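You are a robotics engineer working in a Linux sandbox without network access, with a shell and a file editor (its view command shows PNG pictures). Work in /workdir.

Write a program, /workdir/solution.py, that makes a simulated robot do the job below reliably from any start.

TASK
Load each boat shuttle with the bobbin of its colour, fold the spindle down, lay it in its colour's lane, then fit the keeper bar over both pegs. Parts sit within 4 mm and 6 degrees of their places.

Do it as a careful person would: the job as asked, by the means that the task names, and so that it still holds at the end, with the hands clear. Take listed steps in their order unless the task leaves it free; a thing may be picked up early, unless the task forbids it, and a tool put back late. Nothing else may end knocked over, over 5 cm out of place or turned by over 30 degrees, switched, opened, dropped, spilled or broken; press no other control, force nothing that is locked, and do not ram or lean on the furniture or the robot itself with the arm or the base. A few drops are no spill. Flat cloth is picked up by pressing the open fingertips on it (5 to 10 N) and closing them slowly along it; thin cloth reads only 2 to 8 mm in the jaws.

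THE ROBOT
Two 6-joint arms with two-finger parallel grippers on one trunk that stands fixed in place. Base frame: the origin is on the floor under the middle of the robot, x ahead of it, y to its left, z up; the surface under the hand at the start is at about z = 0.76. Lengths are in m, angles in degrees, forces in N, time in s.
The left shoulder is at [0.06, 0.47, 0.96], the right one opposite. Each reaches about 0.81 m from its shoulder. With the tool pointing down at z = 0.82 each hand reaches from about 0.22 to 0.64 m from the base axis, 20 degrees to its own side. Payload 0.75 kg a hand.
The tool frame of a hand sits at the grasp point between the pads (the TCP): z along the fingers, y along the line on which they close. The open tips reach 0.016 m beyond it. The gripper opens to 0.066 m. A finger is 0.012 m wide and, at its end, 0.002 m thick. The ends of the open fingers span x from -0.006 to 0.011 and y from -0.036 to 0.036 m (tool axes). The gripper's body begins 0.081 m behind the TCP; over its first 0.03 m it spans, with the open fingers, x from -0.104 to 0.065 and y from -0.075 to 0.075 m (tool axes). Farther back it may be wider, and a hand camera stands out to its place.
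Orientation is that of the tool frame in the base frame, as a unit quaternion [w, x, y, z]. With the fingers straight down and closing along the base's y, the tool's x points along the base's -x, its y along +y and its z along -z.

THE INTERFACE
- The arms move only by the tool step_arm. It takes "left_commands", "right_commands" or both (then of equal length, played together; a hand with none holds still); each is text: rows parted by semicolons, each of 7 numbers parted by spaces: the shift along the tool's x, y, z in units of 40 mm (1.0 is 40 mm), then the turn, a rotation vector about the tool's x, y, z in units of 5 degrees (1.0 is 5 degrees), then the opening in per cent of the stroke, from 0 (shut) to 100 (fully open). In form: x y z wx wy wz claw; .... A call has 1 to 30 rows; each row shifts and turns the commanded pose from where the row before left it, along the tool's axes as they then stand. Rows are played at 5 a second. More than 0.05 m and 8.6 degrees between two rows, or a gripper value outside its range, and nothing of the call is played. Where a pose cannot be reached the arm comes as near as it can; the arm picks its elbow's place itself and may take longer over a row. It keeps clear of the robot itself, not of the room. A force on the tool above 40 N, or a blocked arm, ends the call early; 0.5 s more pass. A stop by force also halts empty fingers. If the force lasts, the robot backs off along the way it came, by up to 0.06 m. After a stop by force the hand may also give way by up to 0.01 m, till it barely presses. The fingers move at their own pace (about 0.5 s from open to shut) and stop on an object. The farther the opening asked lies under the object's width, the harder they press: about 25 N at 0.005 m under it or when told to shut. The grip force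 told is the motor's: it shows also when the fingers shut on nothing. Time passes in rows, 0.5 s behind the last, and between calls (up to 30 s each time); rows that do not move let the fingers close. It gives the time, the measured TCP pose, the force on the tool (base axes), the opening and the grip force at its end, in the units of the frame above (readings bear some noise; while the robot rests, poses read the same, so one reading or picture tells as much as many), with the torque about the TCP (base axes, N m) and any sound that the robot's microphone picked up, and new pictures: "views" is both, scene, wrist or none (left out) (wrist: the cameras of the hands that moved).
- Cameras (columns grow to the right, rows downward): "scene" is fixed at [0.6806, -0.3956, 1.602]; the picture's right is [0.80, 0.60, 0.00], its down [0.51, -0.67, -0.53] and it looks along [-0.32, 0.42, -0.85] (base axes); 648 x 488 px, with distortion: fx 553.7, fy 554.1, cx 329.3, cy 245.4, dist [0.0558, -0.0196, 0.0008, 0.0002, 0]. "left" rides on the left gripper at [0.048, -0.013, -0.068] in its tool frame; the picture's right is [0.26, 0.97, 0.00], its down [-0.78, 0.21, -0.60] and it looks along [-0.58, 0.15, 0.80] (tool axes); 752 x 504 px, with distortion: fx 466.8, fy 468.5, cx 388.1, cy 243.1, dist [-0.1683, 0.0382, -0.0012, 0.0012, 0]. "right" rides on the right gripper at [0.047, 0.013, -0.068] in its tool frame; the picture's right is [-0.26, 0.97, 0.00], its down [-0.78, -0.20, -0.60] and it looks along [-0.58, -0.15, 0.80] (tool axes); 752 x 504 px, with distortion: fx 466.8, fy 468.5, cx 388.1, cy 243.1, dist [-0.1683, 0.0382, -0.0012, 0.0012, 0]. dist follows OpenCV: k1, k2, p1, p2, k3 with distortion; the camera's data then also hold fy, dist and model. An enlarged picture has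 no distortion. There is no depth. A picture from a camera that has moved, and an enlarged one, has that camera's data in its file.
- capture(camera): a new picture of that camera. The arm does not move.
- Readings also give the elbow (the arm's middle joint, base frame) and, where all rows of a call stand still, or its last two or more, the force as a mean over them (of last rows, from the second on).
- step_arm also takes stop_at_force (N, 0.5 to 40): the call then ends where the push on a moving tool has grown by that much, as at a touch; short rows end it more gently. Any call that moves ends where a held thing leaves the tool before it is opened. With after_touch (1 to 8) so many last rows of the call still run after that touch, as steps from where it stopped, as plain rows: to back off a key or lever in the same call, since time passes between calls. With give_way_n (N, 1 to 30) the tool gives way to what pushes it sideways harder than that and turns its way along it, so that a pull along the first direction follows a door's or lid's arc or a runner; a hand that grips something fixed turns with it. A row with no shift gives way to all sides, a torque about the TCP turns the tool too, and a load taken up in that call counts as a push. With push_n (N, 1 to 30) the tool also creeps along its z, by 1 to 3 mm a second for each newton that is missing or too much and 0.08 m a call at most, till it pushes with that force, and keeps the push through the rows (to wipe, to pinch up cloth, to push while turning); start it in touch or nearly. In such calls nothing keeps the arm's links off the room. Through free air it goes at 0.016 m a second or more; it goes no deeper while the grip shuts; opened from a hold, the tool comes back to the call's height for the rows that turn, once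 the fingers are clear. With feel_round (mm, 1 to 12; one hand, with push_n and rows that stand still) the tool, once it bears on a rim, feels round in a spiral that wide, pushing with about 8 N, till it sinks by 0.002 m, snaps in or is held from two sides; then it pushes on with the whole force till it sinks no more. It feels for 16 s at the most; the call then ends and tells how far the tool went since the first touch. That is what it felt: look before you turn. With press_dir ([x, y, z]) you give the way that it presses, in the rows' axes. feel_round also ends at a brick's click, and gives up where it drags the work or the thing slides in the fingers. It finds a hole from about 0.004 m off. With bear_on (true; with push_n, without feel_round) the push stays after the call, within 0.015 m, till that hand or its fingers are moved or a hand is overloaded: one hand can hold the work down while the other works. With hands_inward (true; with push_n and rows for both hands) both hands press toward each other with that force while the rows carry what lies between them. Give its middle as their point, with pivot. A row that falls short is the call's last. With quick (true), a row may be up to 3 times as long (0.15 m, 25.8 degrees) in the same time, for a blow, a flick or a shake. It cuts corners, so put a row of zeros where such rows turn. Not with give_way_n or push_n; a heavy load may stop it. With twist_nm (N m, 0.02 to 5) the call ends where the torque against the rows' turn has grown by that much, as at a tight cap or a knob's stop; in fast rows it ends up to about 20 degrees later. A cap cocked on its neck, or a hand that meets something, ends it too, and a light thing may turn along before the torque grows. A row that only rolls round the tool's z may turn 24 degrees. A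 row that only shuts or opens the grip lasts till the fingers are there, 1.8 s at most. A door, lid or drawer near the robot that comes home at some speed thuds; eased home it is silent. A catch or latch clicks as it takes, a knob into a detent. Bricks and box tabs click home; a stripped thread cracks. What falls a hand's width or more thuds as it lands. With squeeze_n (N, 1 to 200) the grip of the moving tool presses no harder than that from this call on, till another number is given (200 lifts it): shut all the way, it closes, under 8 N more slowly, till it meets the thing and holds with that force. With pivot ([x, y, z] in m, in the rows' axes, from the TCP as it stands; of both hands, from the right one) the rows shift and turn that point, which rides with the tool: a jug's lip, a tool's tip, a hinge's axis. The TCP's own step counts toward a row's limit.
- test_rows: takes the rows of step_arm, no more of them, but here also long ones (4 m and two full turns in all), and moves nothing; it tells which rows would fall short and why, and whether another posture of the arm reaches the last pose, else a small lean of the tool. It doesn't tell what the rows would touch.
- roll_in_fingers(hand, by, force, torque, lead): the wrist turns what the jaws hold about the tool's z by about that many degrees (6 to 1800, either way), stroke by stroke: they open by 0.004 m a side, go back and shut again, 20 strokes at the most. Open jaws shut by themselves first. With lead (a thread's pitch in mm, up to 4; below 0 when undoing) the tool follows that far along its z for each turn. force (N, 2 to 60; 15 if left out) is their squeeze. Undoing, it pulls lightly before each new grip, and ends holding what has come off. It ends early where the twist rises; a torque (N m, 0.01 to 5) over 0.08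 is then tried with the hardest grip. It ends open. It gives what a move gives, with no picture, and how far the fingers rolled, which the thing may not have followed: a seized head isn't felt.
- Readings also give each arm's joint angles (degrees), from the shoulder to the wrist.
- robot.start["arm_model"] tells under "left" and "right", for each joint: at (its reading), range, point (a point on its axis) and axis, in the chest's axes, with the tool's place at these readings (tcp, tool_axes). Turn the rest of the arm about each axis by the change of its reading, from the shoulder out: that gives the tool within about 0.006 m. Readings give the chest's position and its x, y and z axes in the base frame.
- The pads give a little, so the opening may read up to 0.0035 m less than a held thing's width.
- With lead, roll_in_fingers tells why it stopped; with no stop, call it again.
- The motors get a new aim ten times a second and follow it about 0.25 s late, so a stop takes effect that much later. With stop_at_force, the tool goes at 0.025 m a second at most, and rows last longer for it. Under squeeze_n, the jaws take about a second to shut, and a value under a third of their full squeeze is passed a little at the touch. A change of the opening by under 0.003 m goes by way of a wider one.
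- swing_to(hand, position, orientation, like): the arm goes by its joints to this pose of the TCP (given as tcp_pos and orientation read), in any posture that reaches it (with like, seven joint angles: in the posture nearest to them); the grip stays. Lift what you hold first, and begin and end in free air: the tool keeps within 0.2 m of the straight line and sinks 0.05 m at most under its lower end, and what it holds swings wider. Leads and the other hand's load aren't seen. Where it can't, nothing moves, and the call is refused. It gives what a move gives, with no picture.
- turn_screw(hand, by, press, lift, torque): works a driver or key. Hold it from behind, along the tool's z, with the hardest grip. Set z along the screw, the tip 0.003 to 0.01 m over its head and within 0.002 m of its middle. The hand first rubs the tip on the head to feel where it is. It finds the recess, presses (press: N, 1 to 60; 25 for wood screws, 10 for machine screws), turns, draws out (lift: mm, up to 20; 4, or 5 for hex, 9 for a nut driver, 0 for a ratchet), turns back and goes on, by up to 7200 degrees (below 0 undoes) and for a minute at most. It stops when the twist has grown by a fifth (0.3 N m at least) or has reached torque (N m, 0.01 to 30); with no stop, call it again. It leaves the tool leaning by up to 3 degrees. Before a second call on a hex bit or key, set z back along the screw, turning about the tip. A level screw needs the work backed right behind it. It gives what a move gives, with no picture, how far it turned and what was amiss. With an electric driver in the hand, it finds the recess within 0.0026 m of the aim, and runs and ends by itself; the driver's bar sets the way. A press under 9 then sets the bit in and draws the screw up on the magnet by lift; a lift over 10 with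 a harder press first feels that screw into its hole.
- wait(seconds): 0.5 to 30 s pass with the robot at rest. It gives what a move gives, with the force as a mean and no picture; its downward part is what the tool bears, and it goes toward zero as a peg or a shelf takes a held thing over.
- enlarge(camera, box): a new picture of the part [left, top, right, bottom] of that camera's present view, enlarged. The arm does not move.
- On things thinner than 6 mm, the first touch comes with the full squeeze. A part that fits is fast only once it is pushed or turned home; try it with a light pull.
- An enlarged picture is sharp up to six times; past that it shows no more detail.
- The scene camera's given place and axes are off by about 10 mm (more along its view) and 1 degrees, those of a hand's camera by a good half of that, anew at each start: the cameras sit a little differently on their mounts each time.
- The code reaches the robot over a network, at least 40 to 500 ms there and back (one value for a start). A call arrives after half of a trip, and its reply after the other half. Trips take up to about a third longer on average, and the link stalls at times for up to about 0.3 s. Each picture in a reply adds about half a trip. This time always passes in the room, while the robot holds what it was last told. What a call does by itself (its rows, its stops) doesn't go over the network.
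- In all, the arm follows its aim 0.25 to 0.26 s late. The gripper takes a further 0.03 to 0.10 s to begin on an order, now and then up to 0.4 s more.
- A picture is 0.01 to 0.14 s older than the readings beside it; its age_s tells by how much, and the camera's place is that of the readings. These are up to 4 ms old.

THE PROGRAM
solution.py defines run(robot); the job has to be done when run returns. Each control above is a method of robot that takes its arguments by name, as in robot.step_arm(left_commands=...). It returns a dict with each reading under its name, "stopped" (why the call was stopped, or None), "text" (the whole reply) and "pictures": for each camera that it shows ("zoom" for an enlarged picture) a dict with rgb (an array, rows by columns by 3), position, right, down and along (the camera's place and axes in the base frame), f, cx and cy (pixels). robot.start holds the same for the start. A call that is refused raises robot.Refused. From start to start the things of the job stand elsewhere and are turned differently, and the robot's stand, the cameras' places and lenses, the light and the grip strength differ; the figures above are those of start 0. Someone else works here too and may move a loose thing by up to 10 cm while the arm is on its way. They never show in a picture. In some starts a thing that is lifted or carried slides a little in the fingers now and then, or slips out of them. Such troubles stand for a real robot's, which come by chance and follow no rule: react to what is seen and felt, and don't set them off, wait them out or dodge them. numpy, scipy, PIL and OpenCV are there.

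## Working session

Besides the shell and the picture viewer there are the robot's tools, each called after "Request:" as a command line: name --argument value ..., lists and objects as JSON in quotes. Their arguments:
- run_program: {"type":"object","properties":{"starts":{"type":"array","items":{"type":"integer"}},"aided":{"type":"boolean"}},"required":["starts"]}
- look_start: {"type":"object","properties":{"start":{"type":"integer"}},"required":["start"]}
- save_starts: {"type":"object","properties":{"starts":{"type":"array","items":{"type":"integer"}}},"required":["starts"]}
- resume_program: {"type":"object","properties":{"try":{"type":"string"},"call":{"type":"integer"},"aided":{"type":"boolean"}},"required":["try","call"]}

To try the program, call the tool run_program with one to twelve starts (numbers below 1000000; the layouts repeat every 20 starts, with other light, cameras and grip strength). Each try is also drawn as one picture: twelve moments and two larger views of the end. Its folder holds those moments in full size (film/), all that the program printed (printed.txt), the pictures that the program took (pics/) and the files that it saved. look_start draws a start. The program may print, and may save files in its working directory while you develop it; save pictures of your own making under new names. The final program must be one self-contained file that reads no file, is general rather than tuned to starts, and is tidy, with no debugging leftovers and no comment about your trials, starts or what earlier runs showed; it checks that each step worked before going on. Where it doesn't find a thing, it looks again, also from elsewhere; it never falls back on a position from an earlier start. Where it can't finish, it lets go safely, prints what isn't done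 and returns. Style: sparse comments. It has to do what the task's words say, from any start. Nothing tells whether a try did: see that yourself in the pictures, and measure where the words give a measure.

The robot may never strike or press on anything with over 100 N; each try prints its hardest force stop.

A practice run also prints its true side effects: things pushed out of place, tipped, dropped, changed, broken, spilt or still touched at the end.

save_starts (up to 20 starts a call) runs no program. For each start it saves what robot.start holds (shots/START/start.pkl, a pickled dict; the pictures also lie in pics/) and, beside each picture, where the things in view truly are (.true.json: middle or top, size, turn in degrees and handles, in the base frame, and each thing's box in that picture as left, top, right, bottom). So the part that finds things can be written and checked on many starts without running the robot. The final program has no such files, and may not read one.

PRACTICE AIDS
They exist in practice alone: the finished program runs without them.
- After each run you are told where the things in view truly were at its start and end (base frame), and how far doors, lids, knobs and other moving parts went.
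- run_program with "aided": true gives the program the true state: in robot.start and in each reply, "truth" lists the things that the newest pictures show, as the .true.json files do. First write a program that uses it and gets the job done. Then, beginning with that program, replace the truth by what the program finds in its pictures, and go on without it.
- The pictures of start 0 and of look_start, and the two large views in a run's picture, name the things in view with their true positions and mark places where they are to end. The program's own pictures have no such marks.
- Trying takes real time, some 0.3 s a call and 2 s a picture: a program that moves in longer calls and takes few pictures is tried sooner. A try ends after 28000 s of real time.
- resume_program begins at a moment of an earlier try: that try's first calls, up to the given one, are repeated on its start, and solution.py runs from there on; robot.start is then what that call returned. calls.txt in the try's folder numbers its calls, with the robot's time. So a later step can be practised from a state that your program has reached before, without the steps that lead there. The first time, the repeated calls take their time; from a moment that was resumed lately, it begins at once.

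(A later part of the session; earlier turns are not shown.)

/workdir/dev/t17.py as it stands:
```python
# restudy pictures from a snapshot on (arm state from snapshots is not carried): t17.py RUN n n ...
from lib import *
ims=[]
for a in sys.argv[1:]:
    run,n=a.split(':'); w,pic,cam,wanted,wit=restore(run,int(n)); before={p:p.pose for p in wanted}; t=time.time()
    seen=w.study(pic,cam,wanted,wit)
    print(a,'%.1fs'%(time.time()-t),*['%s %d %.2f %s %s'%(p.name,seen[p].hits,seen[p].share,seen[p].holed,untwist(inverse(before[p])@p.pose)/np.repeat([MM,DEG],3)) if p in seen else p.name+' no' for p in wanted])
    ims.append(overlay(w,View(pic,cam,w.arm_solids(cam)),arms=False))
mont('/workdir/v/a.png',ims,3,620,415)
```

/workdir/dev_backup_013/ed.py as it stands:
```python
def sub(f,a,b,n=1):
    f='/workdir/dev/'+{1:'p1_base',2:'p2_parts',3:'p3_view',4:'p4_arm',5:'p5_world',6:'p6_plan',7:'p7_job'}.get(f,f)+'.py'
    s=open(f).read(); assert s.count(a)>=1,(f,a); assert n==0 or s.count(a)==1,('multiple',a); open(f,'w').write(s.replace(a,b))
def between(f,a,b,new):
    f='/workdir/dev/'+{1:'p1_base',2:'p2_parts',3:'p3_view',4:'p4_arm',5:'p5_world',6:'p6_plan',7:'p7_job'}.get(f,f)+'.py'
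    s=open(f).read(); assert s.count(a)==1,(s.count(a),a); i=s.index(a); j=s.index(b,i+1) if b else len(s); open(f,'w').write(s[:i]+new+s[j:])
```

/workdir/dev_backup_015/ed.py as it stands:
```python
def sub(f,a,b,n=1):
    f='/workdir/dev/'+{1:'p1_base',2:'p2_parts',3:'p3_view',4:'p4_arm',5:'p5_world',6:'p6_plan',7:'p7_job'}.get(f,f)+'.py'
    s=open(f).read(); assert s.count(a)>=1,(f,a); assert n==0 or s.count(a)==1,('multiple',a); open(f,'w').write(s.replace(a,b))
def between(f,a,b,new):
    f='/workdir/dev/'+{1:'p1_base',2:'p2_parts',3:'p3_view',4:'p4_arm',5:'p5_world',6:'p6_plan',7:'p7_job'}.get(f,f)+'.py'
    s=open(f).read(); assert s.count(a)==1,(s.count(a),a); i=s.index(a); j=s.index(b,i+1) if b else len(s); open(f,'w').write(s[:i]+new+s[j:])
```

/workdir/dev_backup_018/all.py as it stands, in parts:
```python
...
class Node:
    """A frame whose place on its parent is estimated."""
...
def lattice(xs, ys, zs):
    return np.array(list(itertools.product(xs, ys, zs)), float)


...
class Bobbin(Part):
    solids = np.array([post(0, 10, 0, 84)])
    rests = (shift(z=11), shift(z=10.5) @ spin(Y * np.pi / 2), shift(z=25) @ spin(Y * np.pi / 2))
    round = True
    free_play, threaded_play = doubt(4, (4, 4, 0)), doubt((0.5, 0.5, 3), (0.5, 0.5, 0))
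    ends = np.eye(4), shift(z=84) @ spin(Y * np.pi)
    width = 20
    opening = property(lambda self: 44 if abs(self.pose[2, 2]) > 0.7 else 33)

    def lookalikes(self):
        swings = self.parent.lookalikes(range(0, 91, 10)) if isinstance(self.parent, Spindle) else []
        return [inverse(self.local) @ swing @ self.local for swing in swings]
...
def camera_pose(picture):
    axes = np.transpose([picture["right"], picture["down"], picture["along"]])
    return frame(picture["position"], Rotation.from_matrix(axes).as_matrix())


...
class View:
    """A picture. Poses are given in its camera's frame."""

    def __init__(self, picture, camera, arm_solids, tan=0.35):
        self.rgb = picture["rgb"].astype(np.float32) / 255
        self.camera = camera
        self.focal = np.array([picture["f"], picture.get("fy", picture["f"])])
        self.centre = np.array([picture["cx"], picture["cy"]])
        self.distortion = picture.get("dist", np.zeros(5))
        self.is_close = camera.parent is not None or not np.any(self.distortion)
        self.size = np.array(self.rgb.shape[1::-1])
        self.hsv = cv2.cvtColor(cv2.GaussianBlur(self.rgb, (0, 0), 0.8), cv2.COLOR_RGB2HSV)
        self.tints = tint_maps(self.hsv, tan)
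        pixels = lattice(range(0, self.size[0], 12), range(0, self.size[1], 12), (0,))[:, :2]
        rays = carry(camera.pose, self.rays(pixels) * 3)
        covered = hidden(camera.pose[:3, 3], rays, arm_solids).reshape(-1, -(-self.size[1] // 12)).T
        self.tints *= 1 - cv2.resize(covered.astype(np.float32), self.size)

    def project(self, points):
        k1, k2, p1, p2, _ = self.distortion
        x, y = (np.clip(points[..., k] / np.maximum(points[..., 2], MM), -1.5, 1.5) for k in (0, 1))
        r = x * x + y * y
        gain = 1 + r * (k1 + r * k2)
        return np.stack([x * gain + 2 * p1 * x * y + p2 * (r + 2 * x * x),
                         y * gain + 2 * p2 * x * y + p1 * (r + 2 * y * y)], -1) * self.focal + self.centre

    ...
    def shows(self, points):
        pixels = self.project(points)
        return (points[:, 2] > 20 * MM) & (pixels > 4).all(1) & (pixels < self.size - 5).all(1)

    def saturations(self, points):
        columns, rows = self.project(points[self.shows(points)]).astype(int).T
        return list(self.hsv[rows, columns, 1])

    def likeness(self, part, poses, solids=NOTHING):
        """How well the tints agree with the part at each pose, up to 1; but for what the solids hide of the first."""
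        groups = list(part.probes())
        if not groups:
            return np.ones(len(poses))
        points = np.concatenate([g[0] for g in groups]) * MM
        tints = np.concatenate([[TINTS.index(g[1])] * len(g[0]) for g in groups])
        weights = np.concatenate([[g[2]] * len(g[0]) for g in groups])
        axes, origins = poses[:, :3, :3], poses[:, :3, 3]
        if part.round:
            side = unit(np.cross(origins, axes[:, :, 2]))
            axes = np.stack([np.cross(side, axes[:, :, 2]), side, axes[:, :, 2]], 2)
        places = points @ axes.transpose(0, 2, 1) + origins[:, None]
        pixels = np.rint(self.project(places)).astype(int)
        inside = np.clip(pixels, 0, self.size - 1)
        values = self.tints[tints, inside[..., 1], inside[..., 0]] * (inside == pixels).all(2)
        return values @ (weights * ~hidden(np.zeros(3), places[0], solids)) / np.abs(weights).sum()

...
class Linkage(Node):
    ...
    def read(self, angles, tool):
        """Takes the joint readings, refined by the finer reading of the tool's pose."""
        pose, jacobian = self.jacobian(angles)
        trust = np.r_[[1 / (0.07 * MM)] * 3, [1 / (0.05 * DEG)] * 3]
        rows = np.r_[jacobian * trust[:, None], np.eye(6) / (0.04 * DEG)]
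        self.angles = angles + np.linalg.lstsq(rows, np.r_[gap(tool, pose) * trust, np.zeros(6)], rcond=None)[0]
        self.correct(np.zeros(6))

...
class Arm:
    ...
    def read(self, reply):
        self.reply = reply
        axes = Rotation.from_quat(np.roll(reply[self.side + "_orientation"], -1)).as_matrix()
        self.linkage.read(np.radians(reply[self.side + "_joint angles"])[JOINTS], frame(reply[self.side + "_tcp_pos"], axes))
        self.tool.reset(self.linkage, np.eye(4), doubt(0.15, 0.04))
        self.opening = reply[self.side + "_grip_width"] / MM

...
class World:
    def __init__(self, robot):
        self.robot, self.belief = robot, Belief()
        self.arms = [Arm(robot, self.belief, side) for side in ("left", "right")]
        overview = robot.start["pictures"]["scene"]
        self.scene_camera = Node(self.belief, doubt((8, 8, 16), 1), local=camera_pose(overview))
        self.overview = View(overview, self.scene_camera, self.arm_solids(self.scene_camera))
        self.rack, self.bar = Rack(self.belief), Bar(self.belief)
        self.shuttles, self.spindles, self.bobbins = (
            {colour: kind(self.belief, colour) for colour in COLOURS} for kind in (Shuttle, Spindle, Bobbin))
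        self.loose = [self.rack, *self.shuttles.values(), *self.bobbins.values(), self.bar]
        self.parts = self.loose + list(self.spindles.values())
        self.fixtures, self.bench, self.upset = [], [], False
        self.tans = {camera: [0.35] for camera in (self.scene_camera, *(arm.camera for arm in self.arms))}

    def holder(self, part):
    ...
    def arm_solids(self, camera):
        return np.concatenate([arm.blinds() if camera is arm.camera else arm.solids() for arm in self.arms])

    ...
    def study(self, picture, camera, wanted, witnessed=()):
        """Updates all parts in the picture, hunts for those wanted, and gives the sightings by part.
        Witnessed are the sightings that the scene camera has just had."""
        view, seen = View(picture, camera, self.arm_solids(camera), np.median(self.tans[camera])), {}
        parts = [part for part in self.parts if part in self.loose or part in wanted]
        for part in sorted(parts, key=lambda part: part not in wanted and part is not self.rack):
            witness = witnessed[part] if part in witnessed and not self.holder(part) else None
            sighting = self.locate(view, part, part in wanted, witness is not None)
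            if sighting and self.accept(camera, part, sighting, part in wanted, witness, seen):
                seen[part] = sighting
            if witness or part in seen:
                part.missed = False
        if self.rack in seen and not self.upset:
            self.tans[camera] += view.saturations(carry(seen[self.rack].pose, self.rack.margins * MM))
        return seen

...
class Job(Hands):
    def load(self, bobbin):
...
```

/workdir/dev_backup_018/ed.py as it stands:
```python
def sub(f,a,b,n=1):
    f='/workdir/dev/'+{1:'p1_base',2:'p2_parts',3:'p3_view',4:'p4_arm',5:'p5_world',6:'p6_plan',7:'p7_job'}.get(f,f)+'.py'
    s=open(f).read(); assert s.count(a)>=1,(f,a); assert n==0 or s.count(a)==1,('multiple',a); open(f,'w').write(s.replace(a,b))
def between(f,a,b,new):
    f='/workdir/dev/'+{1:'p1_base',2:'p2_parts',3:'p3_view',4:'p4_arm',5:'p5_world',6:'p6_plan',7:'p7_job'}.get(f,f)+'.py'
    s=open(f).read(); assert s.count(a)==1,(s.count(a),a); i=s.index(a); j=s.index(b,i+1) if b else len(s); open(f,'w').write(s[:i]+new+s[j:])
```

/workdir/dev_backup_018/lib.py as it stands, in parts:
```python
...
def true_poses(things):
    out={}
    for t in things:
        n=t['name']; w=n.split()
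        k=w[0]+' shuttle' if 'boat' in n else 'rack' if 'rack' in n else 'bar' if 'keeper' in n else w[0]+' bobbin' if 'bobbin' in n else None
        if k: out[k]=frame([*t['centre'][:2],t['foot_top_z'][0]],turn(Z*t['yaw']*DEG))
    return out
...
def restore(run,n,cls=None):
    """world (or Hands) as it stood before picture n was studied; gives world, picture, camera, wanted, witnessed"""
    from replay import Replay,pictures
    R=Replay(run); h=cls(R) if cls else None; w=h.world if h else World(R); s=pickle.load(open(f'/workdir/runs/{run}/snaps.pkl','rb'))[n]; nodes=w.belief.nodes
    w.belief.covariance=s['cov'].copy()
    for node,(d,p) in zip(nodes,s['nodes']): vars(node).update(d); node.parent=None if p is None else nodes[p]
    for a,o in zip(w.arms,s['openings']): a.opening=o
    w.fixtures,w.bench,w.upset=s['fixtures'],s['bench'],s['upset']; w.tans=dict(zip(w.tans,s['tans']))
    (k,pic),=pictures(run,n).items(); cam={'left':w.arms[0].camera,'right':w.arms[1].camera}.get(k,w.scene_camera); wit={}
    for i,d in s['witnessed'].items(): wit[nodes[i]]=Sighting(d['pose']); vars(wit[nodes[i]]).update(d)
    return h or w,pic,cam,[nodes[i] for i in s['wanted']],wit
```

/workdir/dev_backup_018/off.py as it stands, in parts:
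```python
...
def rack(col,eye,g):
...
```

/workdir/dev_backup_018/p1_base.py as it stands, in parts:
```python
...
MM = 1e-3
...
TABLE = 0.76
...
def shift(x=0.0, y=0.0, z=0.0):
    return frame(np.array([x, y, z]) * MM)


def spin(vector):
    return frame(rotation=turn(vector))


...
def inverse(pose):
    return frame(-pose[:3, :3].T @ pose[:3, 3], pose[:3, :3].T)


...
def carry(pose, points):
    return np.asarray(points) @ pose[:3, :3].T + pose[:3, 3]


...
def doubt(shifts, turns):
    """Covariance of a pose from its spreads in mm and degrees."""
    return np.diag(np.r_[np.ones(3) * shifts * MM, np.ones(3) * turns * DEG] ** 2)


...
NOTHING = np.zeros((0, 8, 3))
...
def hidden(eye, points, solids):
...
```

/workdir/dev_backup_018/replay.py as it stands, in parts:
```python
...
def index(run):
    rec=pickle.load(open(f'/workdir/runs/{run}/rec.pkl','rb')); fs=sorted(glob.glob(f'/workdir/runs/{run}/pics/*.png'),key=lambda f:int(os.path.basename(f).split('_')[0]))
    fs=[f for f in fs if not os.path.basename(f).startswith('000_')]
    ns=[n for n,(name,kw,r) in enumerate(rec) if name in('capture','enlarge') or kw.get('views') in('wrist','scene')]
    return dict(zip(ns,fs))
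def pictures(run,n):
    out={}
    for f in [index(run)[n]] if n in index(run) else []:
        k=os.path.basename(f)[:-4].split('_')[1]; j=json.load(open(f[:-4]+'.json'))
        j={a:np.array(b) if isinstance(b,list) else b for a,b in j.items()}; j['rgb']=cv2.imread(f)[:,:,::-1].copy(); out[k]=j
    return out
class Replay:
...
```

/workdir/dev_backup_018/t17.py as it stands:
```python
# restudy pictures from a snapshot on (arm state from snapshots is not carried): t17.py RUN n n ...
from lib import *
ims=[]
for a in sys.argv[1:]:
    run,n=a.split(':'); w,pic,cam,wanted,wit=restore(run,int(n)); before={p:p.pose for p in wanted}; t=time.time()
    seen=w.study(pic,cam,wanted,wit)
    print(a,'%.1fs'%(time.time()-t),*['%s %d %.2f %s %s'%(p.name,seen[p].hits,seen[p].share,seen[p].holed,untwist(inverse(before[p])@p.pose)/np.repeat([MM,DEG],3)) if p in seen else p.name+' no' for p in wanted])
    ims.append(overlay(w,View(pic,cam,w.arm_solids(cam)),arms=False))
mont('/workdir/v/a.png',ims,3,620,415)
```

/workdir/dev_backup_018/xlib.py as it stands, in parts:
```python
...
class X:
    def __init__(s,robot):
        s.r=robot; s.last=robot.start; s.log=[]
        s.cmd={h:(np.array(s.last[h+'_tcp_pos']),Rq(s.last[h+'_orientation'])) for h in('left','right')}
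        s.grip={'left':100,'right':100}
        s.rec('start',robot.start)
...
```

View /workdir/v/a.png

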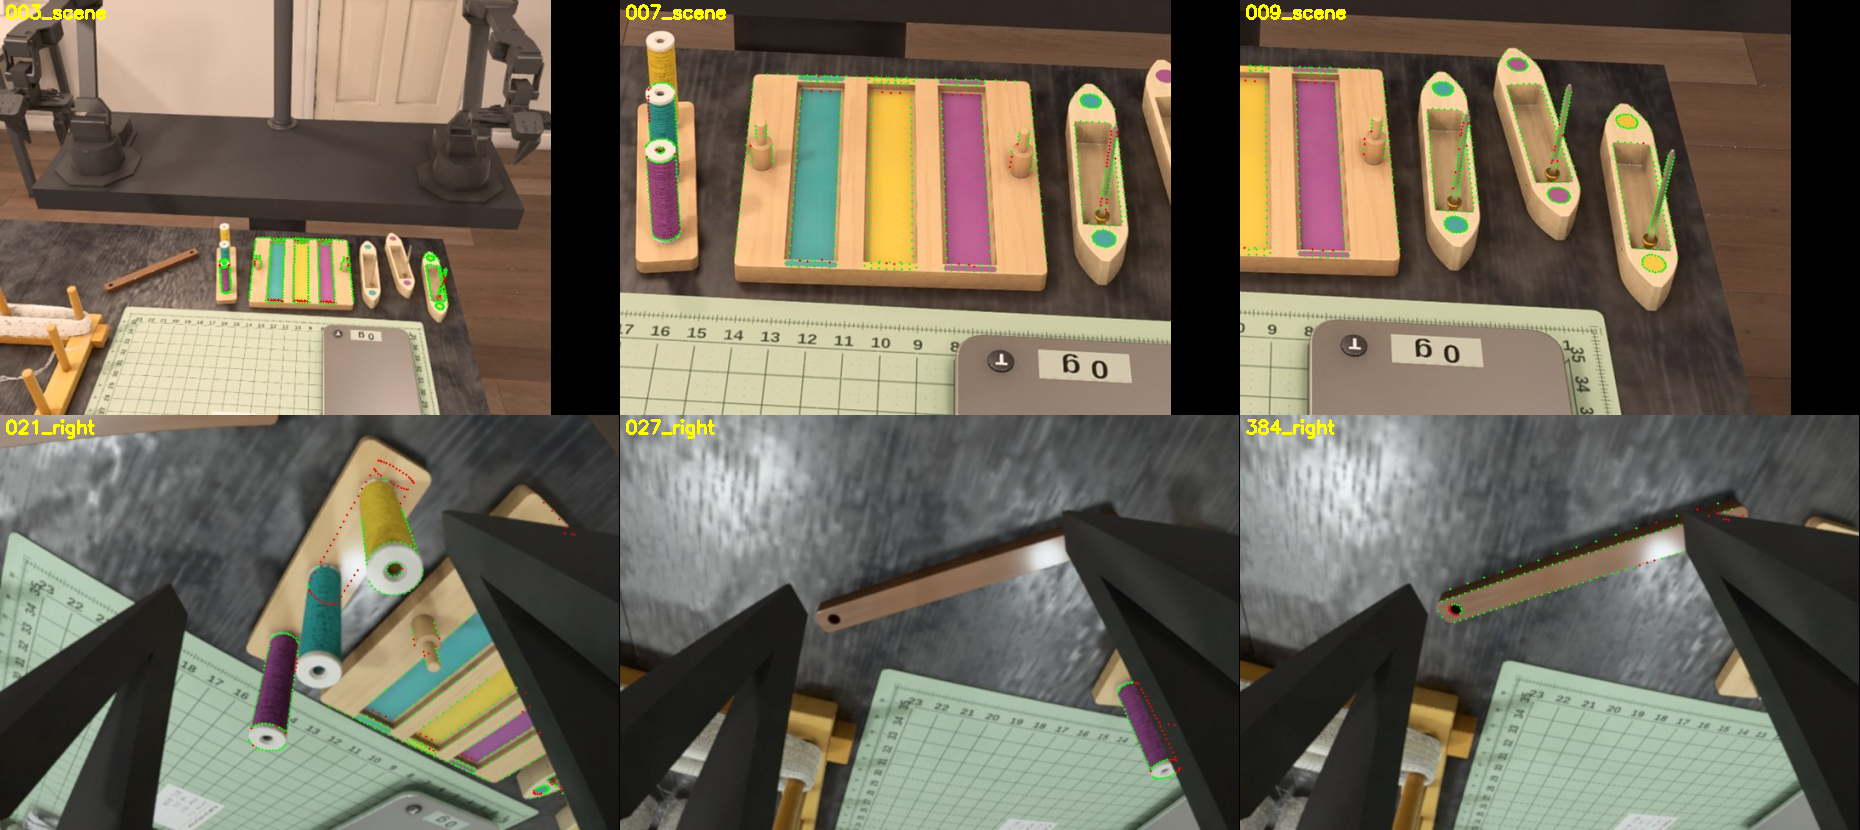

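```bash
cd /workdir/dev; cat replay.py; cat > t19.py <<'E'
# colour of table / rack / bar in first scan
from lib import *
from replay import Replay,pictures,index
runs=sorted({os.path.basename(d).split('_')[1]:os.path.basename(d) for d in sorted(glob.glob('/workdir/runs/0[1-9]?_*')) if os.path.exists(d+'/rec.pkl')}.values())
rows=[];ims=[]
for run in runs:
    R=Replay(run); w=World(R); n=min(n for n in index(run) if R.rec[n][0]=='capture')
    for name,kw,r in R.rec[:n+1][::-1]:
        if 'left_tcp_pos' in r:
            for a in w.arms: a.read(r)
            break
    tr=true_poses(R.rec[n][2].get('truth') or [])
    if 'rack' not in tr: continue
    pic=pictures(run,n)['scene']; v=View(pic,w.scene_camera,w.arm_solids(w.scene_camera)); ci=inverse(w.scene_camera.pose)
    def col(P):
        P=carry(ci,P); ok=v.shows(P)&~hidden(np.zeros(3),P,carry(ci,w.arm_solids(w.scene_camera))); c,r=v.project(P[ok]).astype(int).T; return cv2.GaussianBlur(v.rgb,(0,0),1)[r,c]
    T=col(lattice(np.linspace(.3,.5,30),np.linspace(-.45,.5,120),(TABLE,))); hs=cv2.cvtColor(T[None],cv2.COLOR_RGB2HSV)[0]
    D=T[hs[:,2]<np.median(hs[:,2])]; t=np.median(D/D.mean(1,keepdims=True),0)
    K=col(carry(tr['rack'],lattice(np.r_[-100:-78:4,80:102:4],np.r_[-90:-20:5,20:90:5],(17,))*MM)); k=np.median(K,0)
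    h=lambda c:cv2.cvtColor(np.float32(c)[None,None],cv2.COLOR_RGB2HSV)[0,0]
    print(run,'table',t,'v %.2f'%np.median(D),'rack hsv',h(k),'balanced',h(k/t))
    rows.append(np.r_[h(k),h(k/t)]); ims.append(pic['rgb'][:,:,::-1])
rows=np.array(rows); print(rows.mean(0),rows.std(0))
E
python3 t19.py
```

```text
"""replay a recorded run through the current code (valid while the call sequence is the same)"""
import sys,os,pickle,json,glob,cv2,numpy as np
os.environ.setdefault('OMP_NUM_THREADS','1')
import functools
@functools.lru_cache(None)
def index(run):
    rec=pickle.load(open(f'/workdir/runs/{run}/rec.pkl','rb')); fs=sorted(glob.glob(f'/workdir/runs/{run}/pics/*.png'),key=lambda f:int(os.path.basename(f).split('_')[0]))
    fs=[f for f in fs if not os.path.basename(f).startswith('000_')]
    ns=[n for n,(name,kw,r) in enumerate(rec) if name in('capture','enlarge') or kw.get('views') in('wrist','scene')]
    return dict(zip(ns,fs))
def pictures(run,n):
    out={}
    for f in [index(run)[n]] if n in index(run) else []:
        k=os.path.basename(f)[:-4].split('_')[1]; j=json.load(open(f[:-4]+'.json'))
        j={a:np.array(b) if isinstance(b,list) else b for a,b in j.items()}; j['rgb']=cv2.imread(f)[:,:,::-1].copy(); out[k]=j
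    return out
class Replay:
    class Refused(Exception): pass
    class End(BaseException): pass
    def __init__(s,run,upto=10**9):
        s.run=run; s.rec=pickle.load(open(f'/workdir/runs/{run}/rec.pkl','rb')); s.start=s.rec[0][2]; s.n=0; s.upto=upto
    def __getattr__(s,name):
        def call(**kw):
            s.n+=1
            if s.n>=len(s.rec) or s.n>s.upto: raise s.End('end')
            if s.rec[s.n][0]!=name or s.rec[s.n][1].get('views')!=kw.get('views'): raise s.End(f'diverged at {s.n}')
            return dict(s.rec[s.n][2],pictures=pictures(s.run,s.n))
        return call
def program(run=None):
    g={'__name__':'sol'}; f=f'/workdir/runs/{run}/solution.py' if run else '/workdir/solution.py'
    os.makedirs('/workdir/tmp',exist_ok=True); os.chdir('/workdir/tmp'); exec(compile(open(f).read(),f,'exec'),g); return g
010_start1 table [1.06 1.   0.94] v 0.24 rack hsv [40.37  0.36  0.91] balanced [45.76  0.27  0.85]
010_start10 table [1.07 0.98 0.95] v 0.23 rack hsv [5.08 0.43 0.5 ] balanced [3.53 0.36 0.47]
010_start17 table [1.   0.97 1.03] v 0.15 rack hsv [169.75   0.43   0.46] balanced [163.14   0.45   0.47]
010_start2 table [1.06 0.99 0.95] v 0.27 rack hsv [39.84  0.38  0.85] balanced [45.93  0.31  0.81]
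010_start7 table [1.1  0.99 0.91] v 0.20 rack hsv [35.83  0.42  0.81] balanced [44.88  0.3   0.73]
011_start11 table [0.99 1.   1.01] v 0.26 rack hsv [39.59  0.35  0.87] balanced [38.55  0.36  0.88]
011_start12 table [1.02 0.99 0.99] v 0.29 rack hsv [165.16   0.44   0.71] balanced [165.4    0.46   0.72]
011_start14 table [1.02 1.02 0.97] v 0.25 rack hsv [43.2   0.34  0.87] balanced [40.37  0.31  0.86]
011_start15 table [1.07 0.99 0.93] v 0.33 rack hsv [165.91   0.51   0.75] balanced [172.24   0.55   0.76]
011_start16 table [1.02 0.99 0.99] v 0.17 rack hsv [13.43  0.27  0.57] balanced [14.28  0.25  0.56]
011_start18 table [1.01 1.   0.99] v 0.33 rack hsv [39.37  0.32  0.88] balanced [39.91  0.3   0.87]
011_start3 table [1.07 1.   0.95] v 0.33 rack hsv [34.14  0.37  0.85] balanced [39.77  0.29  0.8 ]
011_start6 table [1.02 0.99 0.98] v 0.25 rack hsv [38.43  0.33  0.91] balanced [41.21  0.31  0.89]
011_start8 table [1.09 1.   0.91] v 0.24 rack hsv [36.22  0.44  0.83] balanced [41.91  0.33  0.76]
011_start9 table [1.1  0.98 0.93] v 0.20 rack hsv [32.29  0.45  0.85] balanced [41.2   0.35  0.77]
012_start20 table [1.01 1.   0.99] v 0.25 rack hsv [40.59  0.35  0.89] balanced [40.59  0.34  0.89]
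012_start21 table [0.95 1.   1.05] v 0.23 rack hsv [21.57  0.33  0.65] balanced [22.27  0.39  0.69]
012_start23 table [1. 1. 1.] v 0.20 rack hsv [37.26  0.34  0.8 ] balanced [37.8   0.34  0.8 ]
012_start24 table [0.97 1.01 1.03] v 0.32 rack hsv [352.47   0.2    0.75] balanced [357.21   0.23   0.78]
012_start25 table [0.98 1.   1.03] v 0.26 rack hsv [39.64  0.33  0.81] balanced [39.12  0.36  0.83]
012_start26 table [0.95 0.99 1.05] v 0.20 rack hsv [36.92  0.26  0.76] balanced [35.78  0.33  0.79]
012_start27 table [0.99 1.   1.02] v 0.18 rack hsv [36.96  0.37  0.76] balanced [37.07  0.38  0.77]
012_start33 table [1.02 0.99 1.  ] v 0.24 rack hsv [38.45  0.34  0.82] balanced [42.11  0.33  0.81]
013_start13 table [1.01 1.   0.98] v 0.19 rack hsv [36.84  0.4   0.74] balanced [37.01  0.38  0.73]
013_start22 table [1.11 0.99 0.92] v 0.30 rack hsv [35.28  0.35  0.88] balanced [49.    0.21  0.8 ]
013_start29 table [0.99 0.98 1.04] v 0.23 rack hsv [34.05  0.36  0.75] balanced [37.25  0.39  0.76]
013_start30 table [1.04 0.98 0.98] v 0.28 rack hsv [39.81  0.23  0.8 ] balanced [50.72  0.18  0.77]
013_start31 table [1.02 0.99 0.98] v 0.32 rack hsv [37.27  0.32  0.9 ] balanced [40.3   0.29  0.88]
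013_start34 table [1.   0.97 1.03] v 0.22 rack hsv [35.67  0.35  0.78] balanced [40.18  0.37  0.78]
013_start35 table [1.04 0.98 0.97] v 0.31 rack hsv [39.27  0.23  0.92] balanced [52.82  0.17  0.88]
013_start36 table [1.02 0.98 1.  ] v 0.20 rack hsv [35.48  0.36  0.83] balanced [41.44  0.35  0.81]
014_start19 table [1.09 0.99 0.92] v 0.20 rack hsv [36.49  0.43  0.89] balanced [43.65  0.33  0.82]
014_start28 table [0.98 0.98 1.04] v 0.22 rack hsv [35.17  0.33  0.8 ] balanced [37.27  0.37  0.81]
014_start32 table [1.01 0.99 1.01] v 0.33 rack hsv [38.58  0.33  0.9 ] balanced [42.06  0.33  0.89]
014_start37 table [1.08 0.98 0.95] v 0.23 rack hsv [325.86   0.32   0.44] balanced [305.1    0.25   0.41]
014_start38 table [0.99 1.01 1.01] v 0.25 rack hsv [41.92  0.33  0.83] balanced [39.21  0.35  0.84]
014_start39 table [0.98 0.99 1.02] v 0.20 rack hsv [37.93  0.32  0.83] balanced [37.68  0.35  0.85]
014_start4 table [1. 1. 1.] v 0.27 rack hsv [41.41  0.31  0.88] balanced [41.2   0.31  0.88]
014_start40 table [1.02 0.98 1.  ] v 0.21 rack hsv [34.28  0.38  0.77] balanced [39.65  0.37  0.76]
015_start42 table [1.02 1.   0.98] v 0.23 rack hsv [37.2   0.37  0.77] balanced [38.36  0.35  0.76]
015_start45 table [1.1  0.99 0.91] v 0.24 rack hsv [35.83  0.42  0.84] balanced [44.81  0.3   0.76]
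015_start46 table [1.01 1.01 0.99] v 0.19 rack hsv [38.62  0.37  0.78] balanced [37.96  0.35  0.77]
015_start47 table [1.05 0.99 0.96] v 0.19 rack hsv [112.53   0.15   0.51] balanced [137.79   0.18   0.52]
015_start49 table [1.04 0.98 0.98] v 0.25 rack hsv [326.56   0.37   0.73] balanced [319.41   0.33   0.7 ]
016_start41 table [1.02 1.   0.98] v 0.33 rack hsv [42.8   0.25  0.93] balanced [46.24  0.23  0.91]
016_start43 table [1.11 1.   0.91] v 0.34 rack hsv [2.04 0.32 0.68] balanced [344.75   0.23   0.61]
016_start50 table [1.08 0.99 0.93] v 0.23 rack hsv [35.03  0.43  0.85] balanced [41.95  0.33  0.78]
016_start51 table [1.01 0.98 1.01] v 0.24 rack hsv [35.08  0.37  0.84] balanced [39.34  0.37  0.83]
016_start53 table [1.09 0.99 0.93] v 0.26 rack hsv [151.63   0.26   0.61] balanced [167.22   0.33   0.62]
016_start54 table [1.01 0.97 1.01] v 0.27 rack hsv [162.59   0.37   0.68] balanced [158.29   0.39   0.7 ]
016_start56 table [1.05 1.   0.95] v 0.18 rack hsv [34.77  0.35  0.66] balanced [36.76  0.29  0.63]
016_start58 table [1.05 0.99 0.96] v 0.24 rack hsv [37.02  0.4   0.81] balanced [43.07  0.35  0.77]
017_start52 table [1.01 1.   0.99] v 0.27 rack hsv [38.96  0.35  0.81] balanced [40.58  0.34  0.8 ]
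017_start55 table [1.07 1.   0.93] v 0.35 rack hsv [38.93  0.34  0.87] balanced [45.79  0.25  0.81]
017_start57 table [1.08 0.97 0.94] v 0.27 rack hsv [37.03  0.37  0.96] balanced [50.03  0.28  0.88]
017_start59 table [1.   1.01 0.98] v 0.22 rack hsv [321.38   0.43   0.64] balanced [318.98   0.43   0.64]
017_start60 table [1.02 1.   0.98] v 0.28 rack hsv [41.87  0.31  0.95] balanced [43.26  0.29  0.93]
017_start61 table [1.   0.99 1.01] v 0.24 rack hsv [344.     0.22   0.74] balanced [348.76   0.21   0.74]
017_start62 table [1.04 0.99 0.97] v 0.21 rack hsv [36.85  0.4   0.86] balanced [41.75  0.35  0.82]
017_start63 table [1.07 0.98 0.95] v 0.19 rack hsv [31.59  0.42  0.77] balanced [38.51  0.34  0.72]
017_start64 table [1.08 0.99 0.93] v 0.24 rack hsv [35.65  0.42  0.8 ] balanced [42.37  0.33  0.74]
017_start65 table [1.02 1.01 0.98] v 0.27 rack hsv [39.4   0.37  0.81] balanced [39.61  0.34  0.79]
018_start66 table [0.98 0.99 1.03] v 0.19 rack hsv [172.82   0.6    0.52] balanced [169.44   0.6    0.52]
018_start67 table [1.13 0.99 0.88] v 0.20 rack hsv [136.5    0.51   0.49] balanced [149.58   0.57   0.5 ]
018_start68 table [1.02 1.01 0.98] v 0.22 rack hsv [39.03  0.38  0.74] balanced [38.96  0.35  0.73]
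018_start69 table [1.01 0.99 1.  ] v 0.33 rack hsv [38.95  0.3   0.88] balanced [42.93  0.3   0.87]
018_start70 table [1.05 0.97 0.98] v 0.32 rack hsv [34.81  0.35  0.91] balanced [44.33  0.31  0.86]
018_start71 table [1.09 1.   0.91] v 0.20 rack hsv [33.91  0.47  0.7 ] balanced [38.41  0.37  0.64]
018_start72 table [1.04 1.   0.97] v 0.28 rack hsv [347.84   0.26   0.61] balanced [340.11   0.24   0.59]
018_start73 table [1.04 0.99 0.97] v 0.28 rack hsv [40.01  0.35  0.94] balanced [47.   0.3  0.9]
018_start74 table [1.04 0.99 0.97] v 0.31 rack hsv [38.19  0.34  0.89] balanced [44.42  0.29  0.85]
018_start75 table [1.21 0.97 0.81] v 0.24 rack hsv [32.33  0.49  1.  ] balanced [52.44  0.25  0.82]
018_start76 table [0.96 0.99 1.04] v 0.22 rack hsv [40.83  0.28  0.84] balanced [38.74  0.34  0.87]
018_start77 table [0.96 1.   1.03] v 0.18 rack hsv [39.85  0.33  0.76] balanced [36.75  0.37  0.79]
[72.98  0.36  0.78 80.99  0.33  0.76] [86.98  0.07  0.12 90.12  0.08  0.12]
```

```bash
cd /workdir/dev; cat > t19.py <<'E'
# colour cast from the start pictures against the colours of rack, hull and bar in later pictures
from lib import *
from replay import Replay,pictures,index
runs=sorted({os.path.basename(d).split('_')[1]:os.path.basename(d) for d in sorted(glob.glob('/workdir/runs/01[6-9]_*')) if os.path.exists(d+'/snaps.pkl')}.values())
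def colours(w,v,P):
    ci=inverse(v.camera.pose); P=carry(ci,P); ok=v.shows(P)&~hidden(np.zeros(3),P,carry(ci,w.arm_solids(v.camera))); c,r=v.project(P[ok]).astype(int).T; return cv2.GaussianBlur(v.rgb,(0,0),1)[r,c]
out=[]
for run in runs:
    R=Replay(run); w=World(R); casts=[]
    for k,cam in zip(('scene','left','right'),w.tans):
        v=View(R.start['pictures'][k],cam,w.arm_solids(cam)); T=colours(w,v,lattice(np.linspace(.29,.52,40),np.linspace(-.45,.5,160),(TABLE,)))
        D=T[(T.max(1)<.5)&(T.min(1)>.6*T.max(1))]; casts.append(np.median(D/D.mean(1,keepdims=True),0)); n=len(D)
        if n<300: print(run,k,n)
    S=pickle.load(open(f'/workdir/runs/{run}/snaps.pkl','rb')); got={}
    for n in list(S)[3:40]:
        w,pic,cam,wanted,wit=restore(run,n); i=list(w.tans).index(cam)
        if i in got or w.rack not in wanted or not w.rack.found: continue
        seen=w.study(pic,cam,wanted,wit)
        if w.rack in seen:
            v=View(pic,cam,w.arm_solids(cam)); got[i]=np.median(colours(w,v,carry(w.rack.pose,w.rack.margins*MM)),0)
    for i in got: out.append((run,i,casts[i],got[i]))
pickle.dump(out,open('/tmp/casts.pkl','wb'))
E
time python3 t19.py; cat > t20.py <<'E'
from lib import *
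out=pickle.load(open('/tmp/casts.pkl','rb')); h=lambda c:cv2.cvtColor(np.float32(c)[None],cv2.COLOR_RGB2HSV)[0]
for i in range(3):
    C=np.array([o[2] for o in out if o[1]==i]); K=np.array([o[3] for o in out if o[1]==i]); print('cam',i,len(C),'cast',C.mean(0),C.std(0),C.min(0),C.max(0))
    for name,f in dict(raw=lambda k:0*k,sq=lambda k:1-k**2,cube=lambda k:1-k**3,lin=lambda k:1-k,half=lambda k:.5+0*k,l6=lambda k:1-.6*k).items():
        H=h(K/(C/(1.03,1,.97))**f(K)); print('  ',name,H.mean(0),H.std(0)*[1,10,10],H.min(0),H.max(0))
E
python3 t20.py
```

```text
cam 0 30 cast [1.04 0.99 0.97] [0.04 0.01 0.04] [0.97 0.97 0.84] [1.19 1.01 1.04]
   raw [37.06  0.39  0.83] [2.92 0.56 0.64] [28.63  0.28  0.71] [42.48  0.55  0.96]
   sq [37.63  0.39  0.83] [2.68 0.38 0.65] [27.24  0.31  0.69] [41.6   0.49  0.95]
   cube [37.83  0.39  0.83] [2.53 0.35 0.65] [27.44  0.31  0.69] [41.39  0.48  0.94]
   lin [37.38  0.39  0.83] [2.82 0.44 0.64] [27.48  0.3   0.7 ] [41.95  0.51  0.95]
   half [37.81  0.39  0.83] [1.81 0.38 0.63] [32.18  0.31  0.69] [40.86  0.48  0.93]
   l6 [37.85  0.39  0.83] [1.99 0.35 0.63] [30.68  0.31  0.69] [41.02  0.47  0.93]
cam 1 30 cast [1.04 1.   0.96] [0.04 0.01 0.04] [0.96 0.97 0.88] [1.13 1.03 1.06]
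   raw [37.96  0.34  0.88] [4.94 0.62 0.83] [33.07  0.14  0.7 ] [59.94  0.47  1.  ]
   sq [37.57  0.33  0.88] [4.89 0.58 0.84] [32.64  0.14  0.69] [59.9   0.42  1.  ]
   cube [37.51  0.33  0.88] [4.88 0.59 0.85] [32.7   0.15  0.69] [59.88  0.41  1.  ]
   lin [37.71  0.34  0.88] [4.89 0.58 0.84] [32.73  0.14  0.7 ] [59.92  0.44  1.  ]
   half [38.02  0.33  0.88] [3.92 0.59 0.85] [34.09  0.16  0.69] [52.4   0.43  1.01]
   l6 [37.82  0.33  0.88] [3.93 0.59 0.85] [33.68  0.16  0.69] [53.79  0.41  1.01]
cam 2 29 cast [1.   1.   1.01] [0.03 0.01 0.04] [0.91 0.98 0.95] [1.05 1.03 1.1 ]
   raw [37.85  0.36  0.86] [4.07 0.62 0.76] [32.98  0.13  0.66] [55.7   0.45  0.98]
   sq [37.82  0.38  0.86] [3.77 0.52 0.74] [34.73  0.16  0.66] [54.87  0.44  0.98]
   cube [37.68  0.38  0.87] [3.73 0.5  0.73] [34.76  0.18  0.65] [54.49  0.43  0.99]
   lin [37.91  0.37  0.86] [3.85 0.55 0.75] [34.3   0.15  0.66] [55.27  0.44  0.98]
   half [36.6   0.38  0.87] [2.13 0.42 0.8 ] [33.27  0.23  0.66] [43.71  0.44  1.04]
   l6 [36.87  0.38  0.87] [2.33 0.43 0.78] [33.93  0.22  0.66] [45.49  0.44  1.03]
real	3m42.267s
user	3m36.169s
sys	0m6.687s
```

```bash
cd /workdir/dev; (time python3 t11.py) > /tmp/t11_old.txt 2>&1; cat /tmp/t11_old.txt
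```

```text
74
010_start2 yi(1,-0,1;0.66) ti(-2,1,1;0.78)
010_start7 NO RACK
011_start3 yi(2,9,3;0.94) ba[MISS]
011_start9 ba[MISS]
012_start21 yl[MISS] yi(3,-7,1;0.95)
012_start24 yl(-2,-7,4;0.87)
013_start22 yi(2,6,2;0.95) ba[MISS]
013_start30 yi(3,-2,1;0.79)
013_start36 yi(4,5,2;0.96)
014_start32 yi(4,7,3;0.94)
014_start37 yi(2,9,2;0.92) pi(1,8,2;0.96) ba[MISS]
014_start40 ti(-7,1,-1;0.98) pi(-7,-1,-0;0.96) ba(-11,4,-5;0.98)
015_start42 yi(5,8,3;0.92) ti(3,6,2;0.94) pi(3,7,2;0.95)
016_start43 yi(2,10,3;0.95) pi(-0,7,2;0.97)
016_start53 yl(7,-10,-6;1.00) tl(5,-7,-4;0.98) pl(6,-9,-5;0.98) yi(0,10,4;0.95) ba[MISS]
017_start55 yi(2,8,3;0.95)
017_start57 ba[MISS]
017_start59 yl(-2,-6,4;0.98)
017_start60 yl(2,-6,3;0.90)
018_start66 ba(-4,6,-3;1.00)
018_start71 yi(4,6,2;0.93)
018_start74 ti(3,0,1;0.79)
018_start75 tl[MISS] pl[MISS] yi[MISS] ti[MISS] ba[MISS]

real	5m21.681s
user	9m25.743s
sys	0m23.423s
```

```bash
cd /workdir/dev; cp ../v/a.png ../v/b.png; python3 - <<'E'
from ed import *
sub(3,"    def __init__(self, picture, camera, arm_solids, tan=0.35):","    def __init__(self, picture, camera, arm_solids, tan=0.35, cast=1):")
sub(3,"        self.hsv = cv2.cvtColor(cv2.GaussianBlur(self.rgb, (0, 0), 0.8), cv2.COLOR_RGB2HSV)\n",
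"""        balanced = np.minimum(self.rgb / cast ** (1 - 0.6 * self.rgb), 1)
        self.hsv = cv2.cvtColor(cv2.GaussianBlur(balanced, (0, 0), 0.8), cv2.COLOR_RGB2HSV)
""")
between(3,"    def saturations(self, points):","    def likeness(",'''    def sample(self, image, points):
        columns, rows = self.project(points[self.shows(points)]).astype(int).T
        return image[rows, columns]

    def cast(self):
        """The colour cast, as the grey table shows it, against the light for which the tints are set."""
        table = lattice(np.linspace(0.29, 0.52, 40), np.linspace(-0.45, 0.5, 160), (TABLE,))
        colours = self.sample(self.rgb, carry(inverse(self.camera.pose), table))
        greys = colours[(colours.max(1) < 0.5) & (colours.min(1) > 0.55 * colours.max(1))]
        return np.float32(np.median([np.ones(3), *(greys / greys.mean(1, keepdims=True) / (1.03, 1, 0.97))], 0))

''')
between(5,"        overview = robot.start[","        self.rack, self.bar =",'''        pictures = robot.start["pictures"]
        self.scene_camera = Node(self.belief, doubt((8, 8, 16), 1), local=camera_pose(pictures["scene"]))
        self.overview = View(pictures["scene"], self.scene_camera, NOTHING)
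        views = [self.overview, *(View(pictures[arm.side], arm.camera, NOTHING) for arm in self.arms)]
        self.casts, self.tans = {view.camera: view.cast() for view in views}, {view.camera: [0.35] for view in views}
''')
sub(5,"        self.tans = {camera: [0.35] for camera in (self.scene_camera, *(arm.camera for arm in self.arms))}\n","")
sub(5,"np.median(self.tans[camera])), {}","np.median(self.tans[camera]), self.casts[camera]), {}")
sub(5,"self.tans[camera] += view.saturations(carry(seen[self.rack].pose, self.rack.margins * MM))","self.tans[camera] += list(view.sample(view.hsv, carry(seen[self.rack].pose, self.rack.margins * MM))[:, 1])")
E
python3 t17.py 018_start75:3 018_start75:6 018_start75:8 018_start75:27 018_start75:363 018_start75:364 018_start75:365| cut -c1-400; cp ../v/a.png ../v/c.png; (time python3 t11.py) > /tmp/t11_new.txt 2>&1; cat /tmp/t11_new.txt
```

```text
018_start75:3 10.7s rack 292 0.83 False [235.65 332.57 760.96  -0.02   0.25 -87.59] yellow shuttle 121 0.96 False [ 637.91 -531.69  760.26    0.03    0.06  179.18] teal shuttle 99 0.79 False [-287.94  603.59  758.25    0.45   -0.02 -179.59] purple shuttle 118 0.94 False [-366.9   557.06  759.19    0.14   -0.12 -173.27] yellow bobbin no teal bobbin 77 0.88 False [-321.31 -167.38  832.99   -6.23   8
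018_start75:6 7.4s teal shuttle 99 0.79 False [-287.43  589.8   758.44    0.4    -0.02 -179.77] purple shuttle 118 0.94 False [-366.63  544.28  759.39    0.09   -0.14 -173.47] yellow bobbin 55 0.61 False [-455.11 -153.91  780.68   -4.23   90.08    4.22] teal bobbin 30 0.97 False [-406.63 -185.71  801.79   -8.37   89.71    8.37] bar 117 0.87 True [466.77 -79.08 759.74  -0.19   0.03 -52.15]
018_start75:8 4.5s purple shuttle no yellow bobbin 65 0.88 False [ 265.37 -207.31  769.91    0.18   -0.53   39.14] bar 97 0.96 True [ -79.94 -568.8   760.49   -0.03    0.28  127.78]
018_start75:27 1.8s bar no
018_start75:363 6.2s bar 118 0.87 True [ -70.66 -564.46  760.48    0.      0.21  127.29]
018_start75:364 6.3s bar no
018_start75:365 5.1s bar 98 0.96 True [464.89 -70.22 759.66  -0.07  -0.04 -52.68]
74
010_start2 yi(1,-0,1;0.67) ti(-1,1,1;0.78)
010_start7 NO RACK
011_start3 yi(2,9,3;0.94) ba[MISS]
012_start24 yl(-2,-7,4;0.85)
012_start27 yi(4,5,2;0.96)
013_start22 yi(2,7,2;0.95) ba[MISS]
013_start30 yi(3,-2,1;0.79)
013_start36 yi(4,5,2;0.96)
014_start32 yi(4,7,2;0.94)
014_start37 yi(2,10,2;0.92) pi(1,8,2;0.96) ba[MISS]
014_start40 ti(-7,1,-1;0.98) pi(-7,-1,-0;0.94) ba(-11,4,-5;0.99)
015_start42 yi(5,9,3;0.94) ti(3,7,3;0.95) pi(3,7,2;0.96)
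016_start43 yi(1,9,3;0.96) pi(-1,7,2;0.97)
016_start53 yl(6,-9,-5;1.00) tl(5,-6,-3;0.98) pl(6,-7,-4;0.98) yi(-0,9,4;0.95) ba(-1,6,5;0.99)
017_start55 yi(2,8,3;0.96)
017_start57 ba[MISS]
017_start60 yl(2,-6,3;0.90)
018_start66 ba(-4,6,-3;1.00)
018_start71 yi(4,6,2;0.93)
018_start74 ti(3,1,1;0.78)
018_start75 tl(1,-1,1;0.79) yi(102,16,-13;0.61) ti(107,19,1;0.85)

real	6m10.006s
user	10m47.782s
sys	0m22.084s
```

```bash
cd /workdir/dev; python3 - <<'E'
from ed import *
sub(2,"    rests = (shift(z=11), shift(z=10.5) @ spin(Y * np.pi / 2), shift(z=25) @ spin(Y * np.pi / 2))\n",
"    rests = property(lambda self: [shift(z=11)] + [shift(z=z) @ spin(Y * np.pi / 2) for z in (10.5, 25) if self.losses])\n")
E
python3 t11.py 010_start7 018_start75 011_start3 013_start22 014_start37 017_start57
```

```text
6
010_start7 NO RACK
018_start75 tl(1,-1,1;0.79) yi[MISS] ti[MISS]
011_start3 yi(2,9,3;0.94) ba[MISS]
013_start22 yi(2,7,2;0.95) ba[MISS]
014_start37 yi(2,9,2;0.92) pi(1,8,2;0.95) ba[MISS]
017_start57 ba(1,1,-0;0.72)
```

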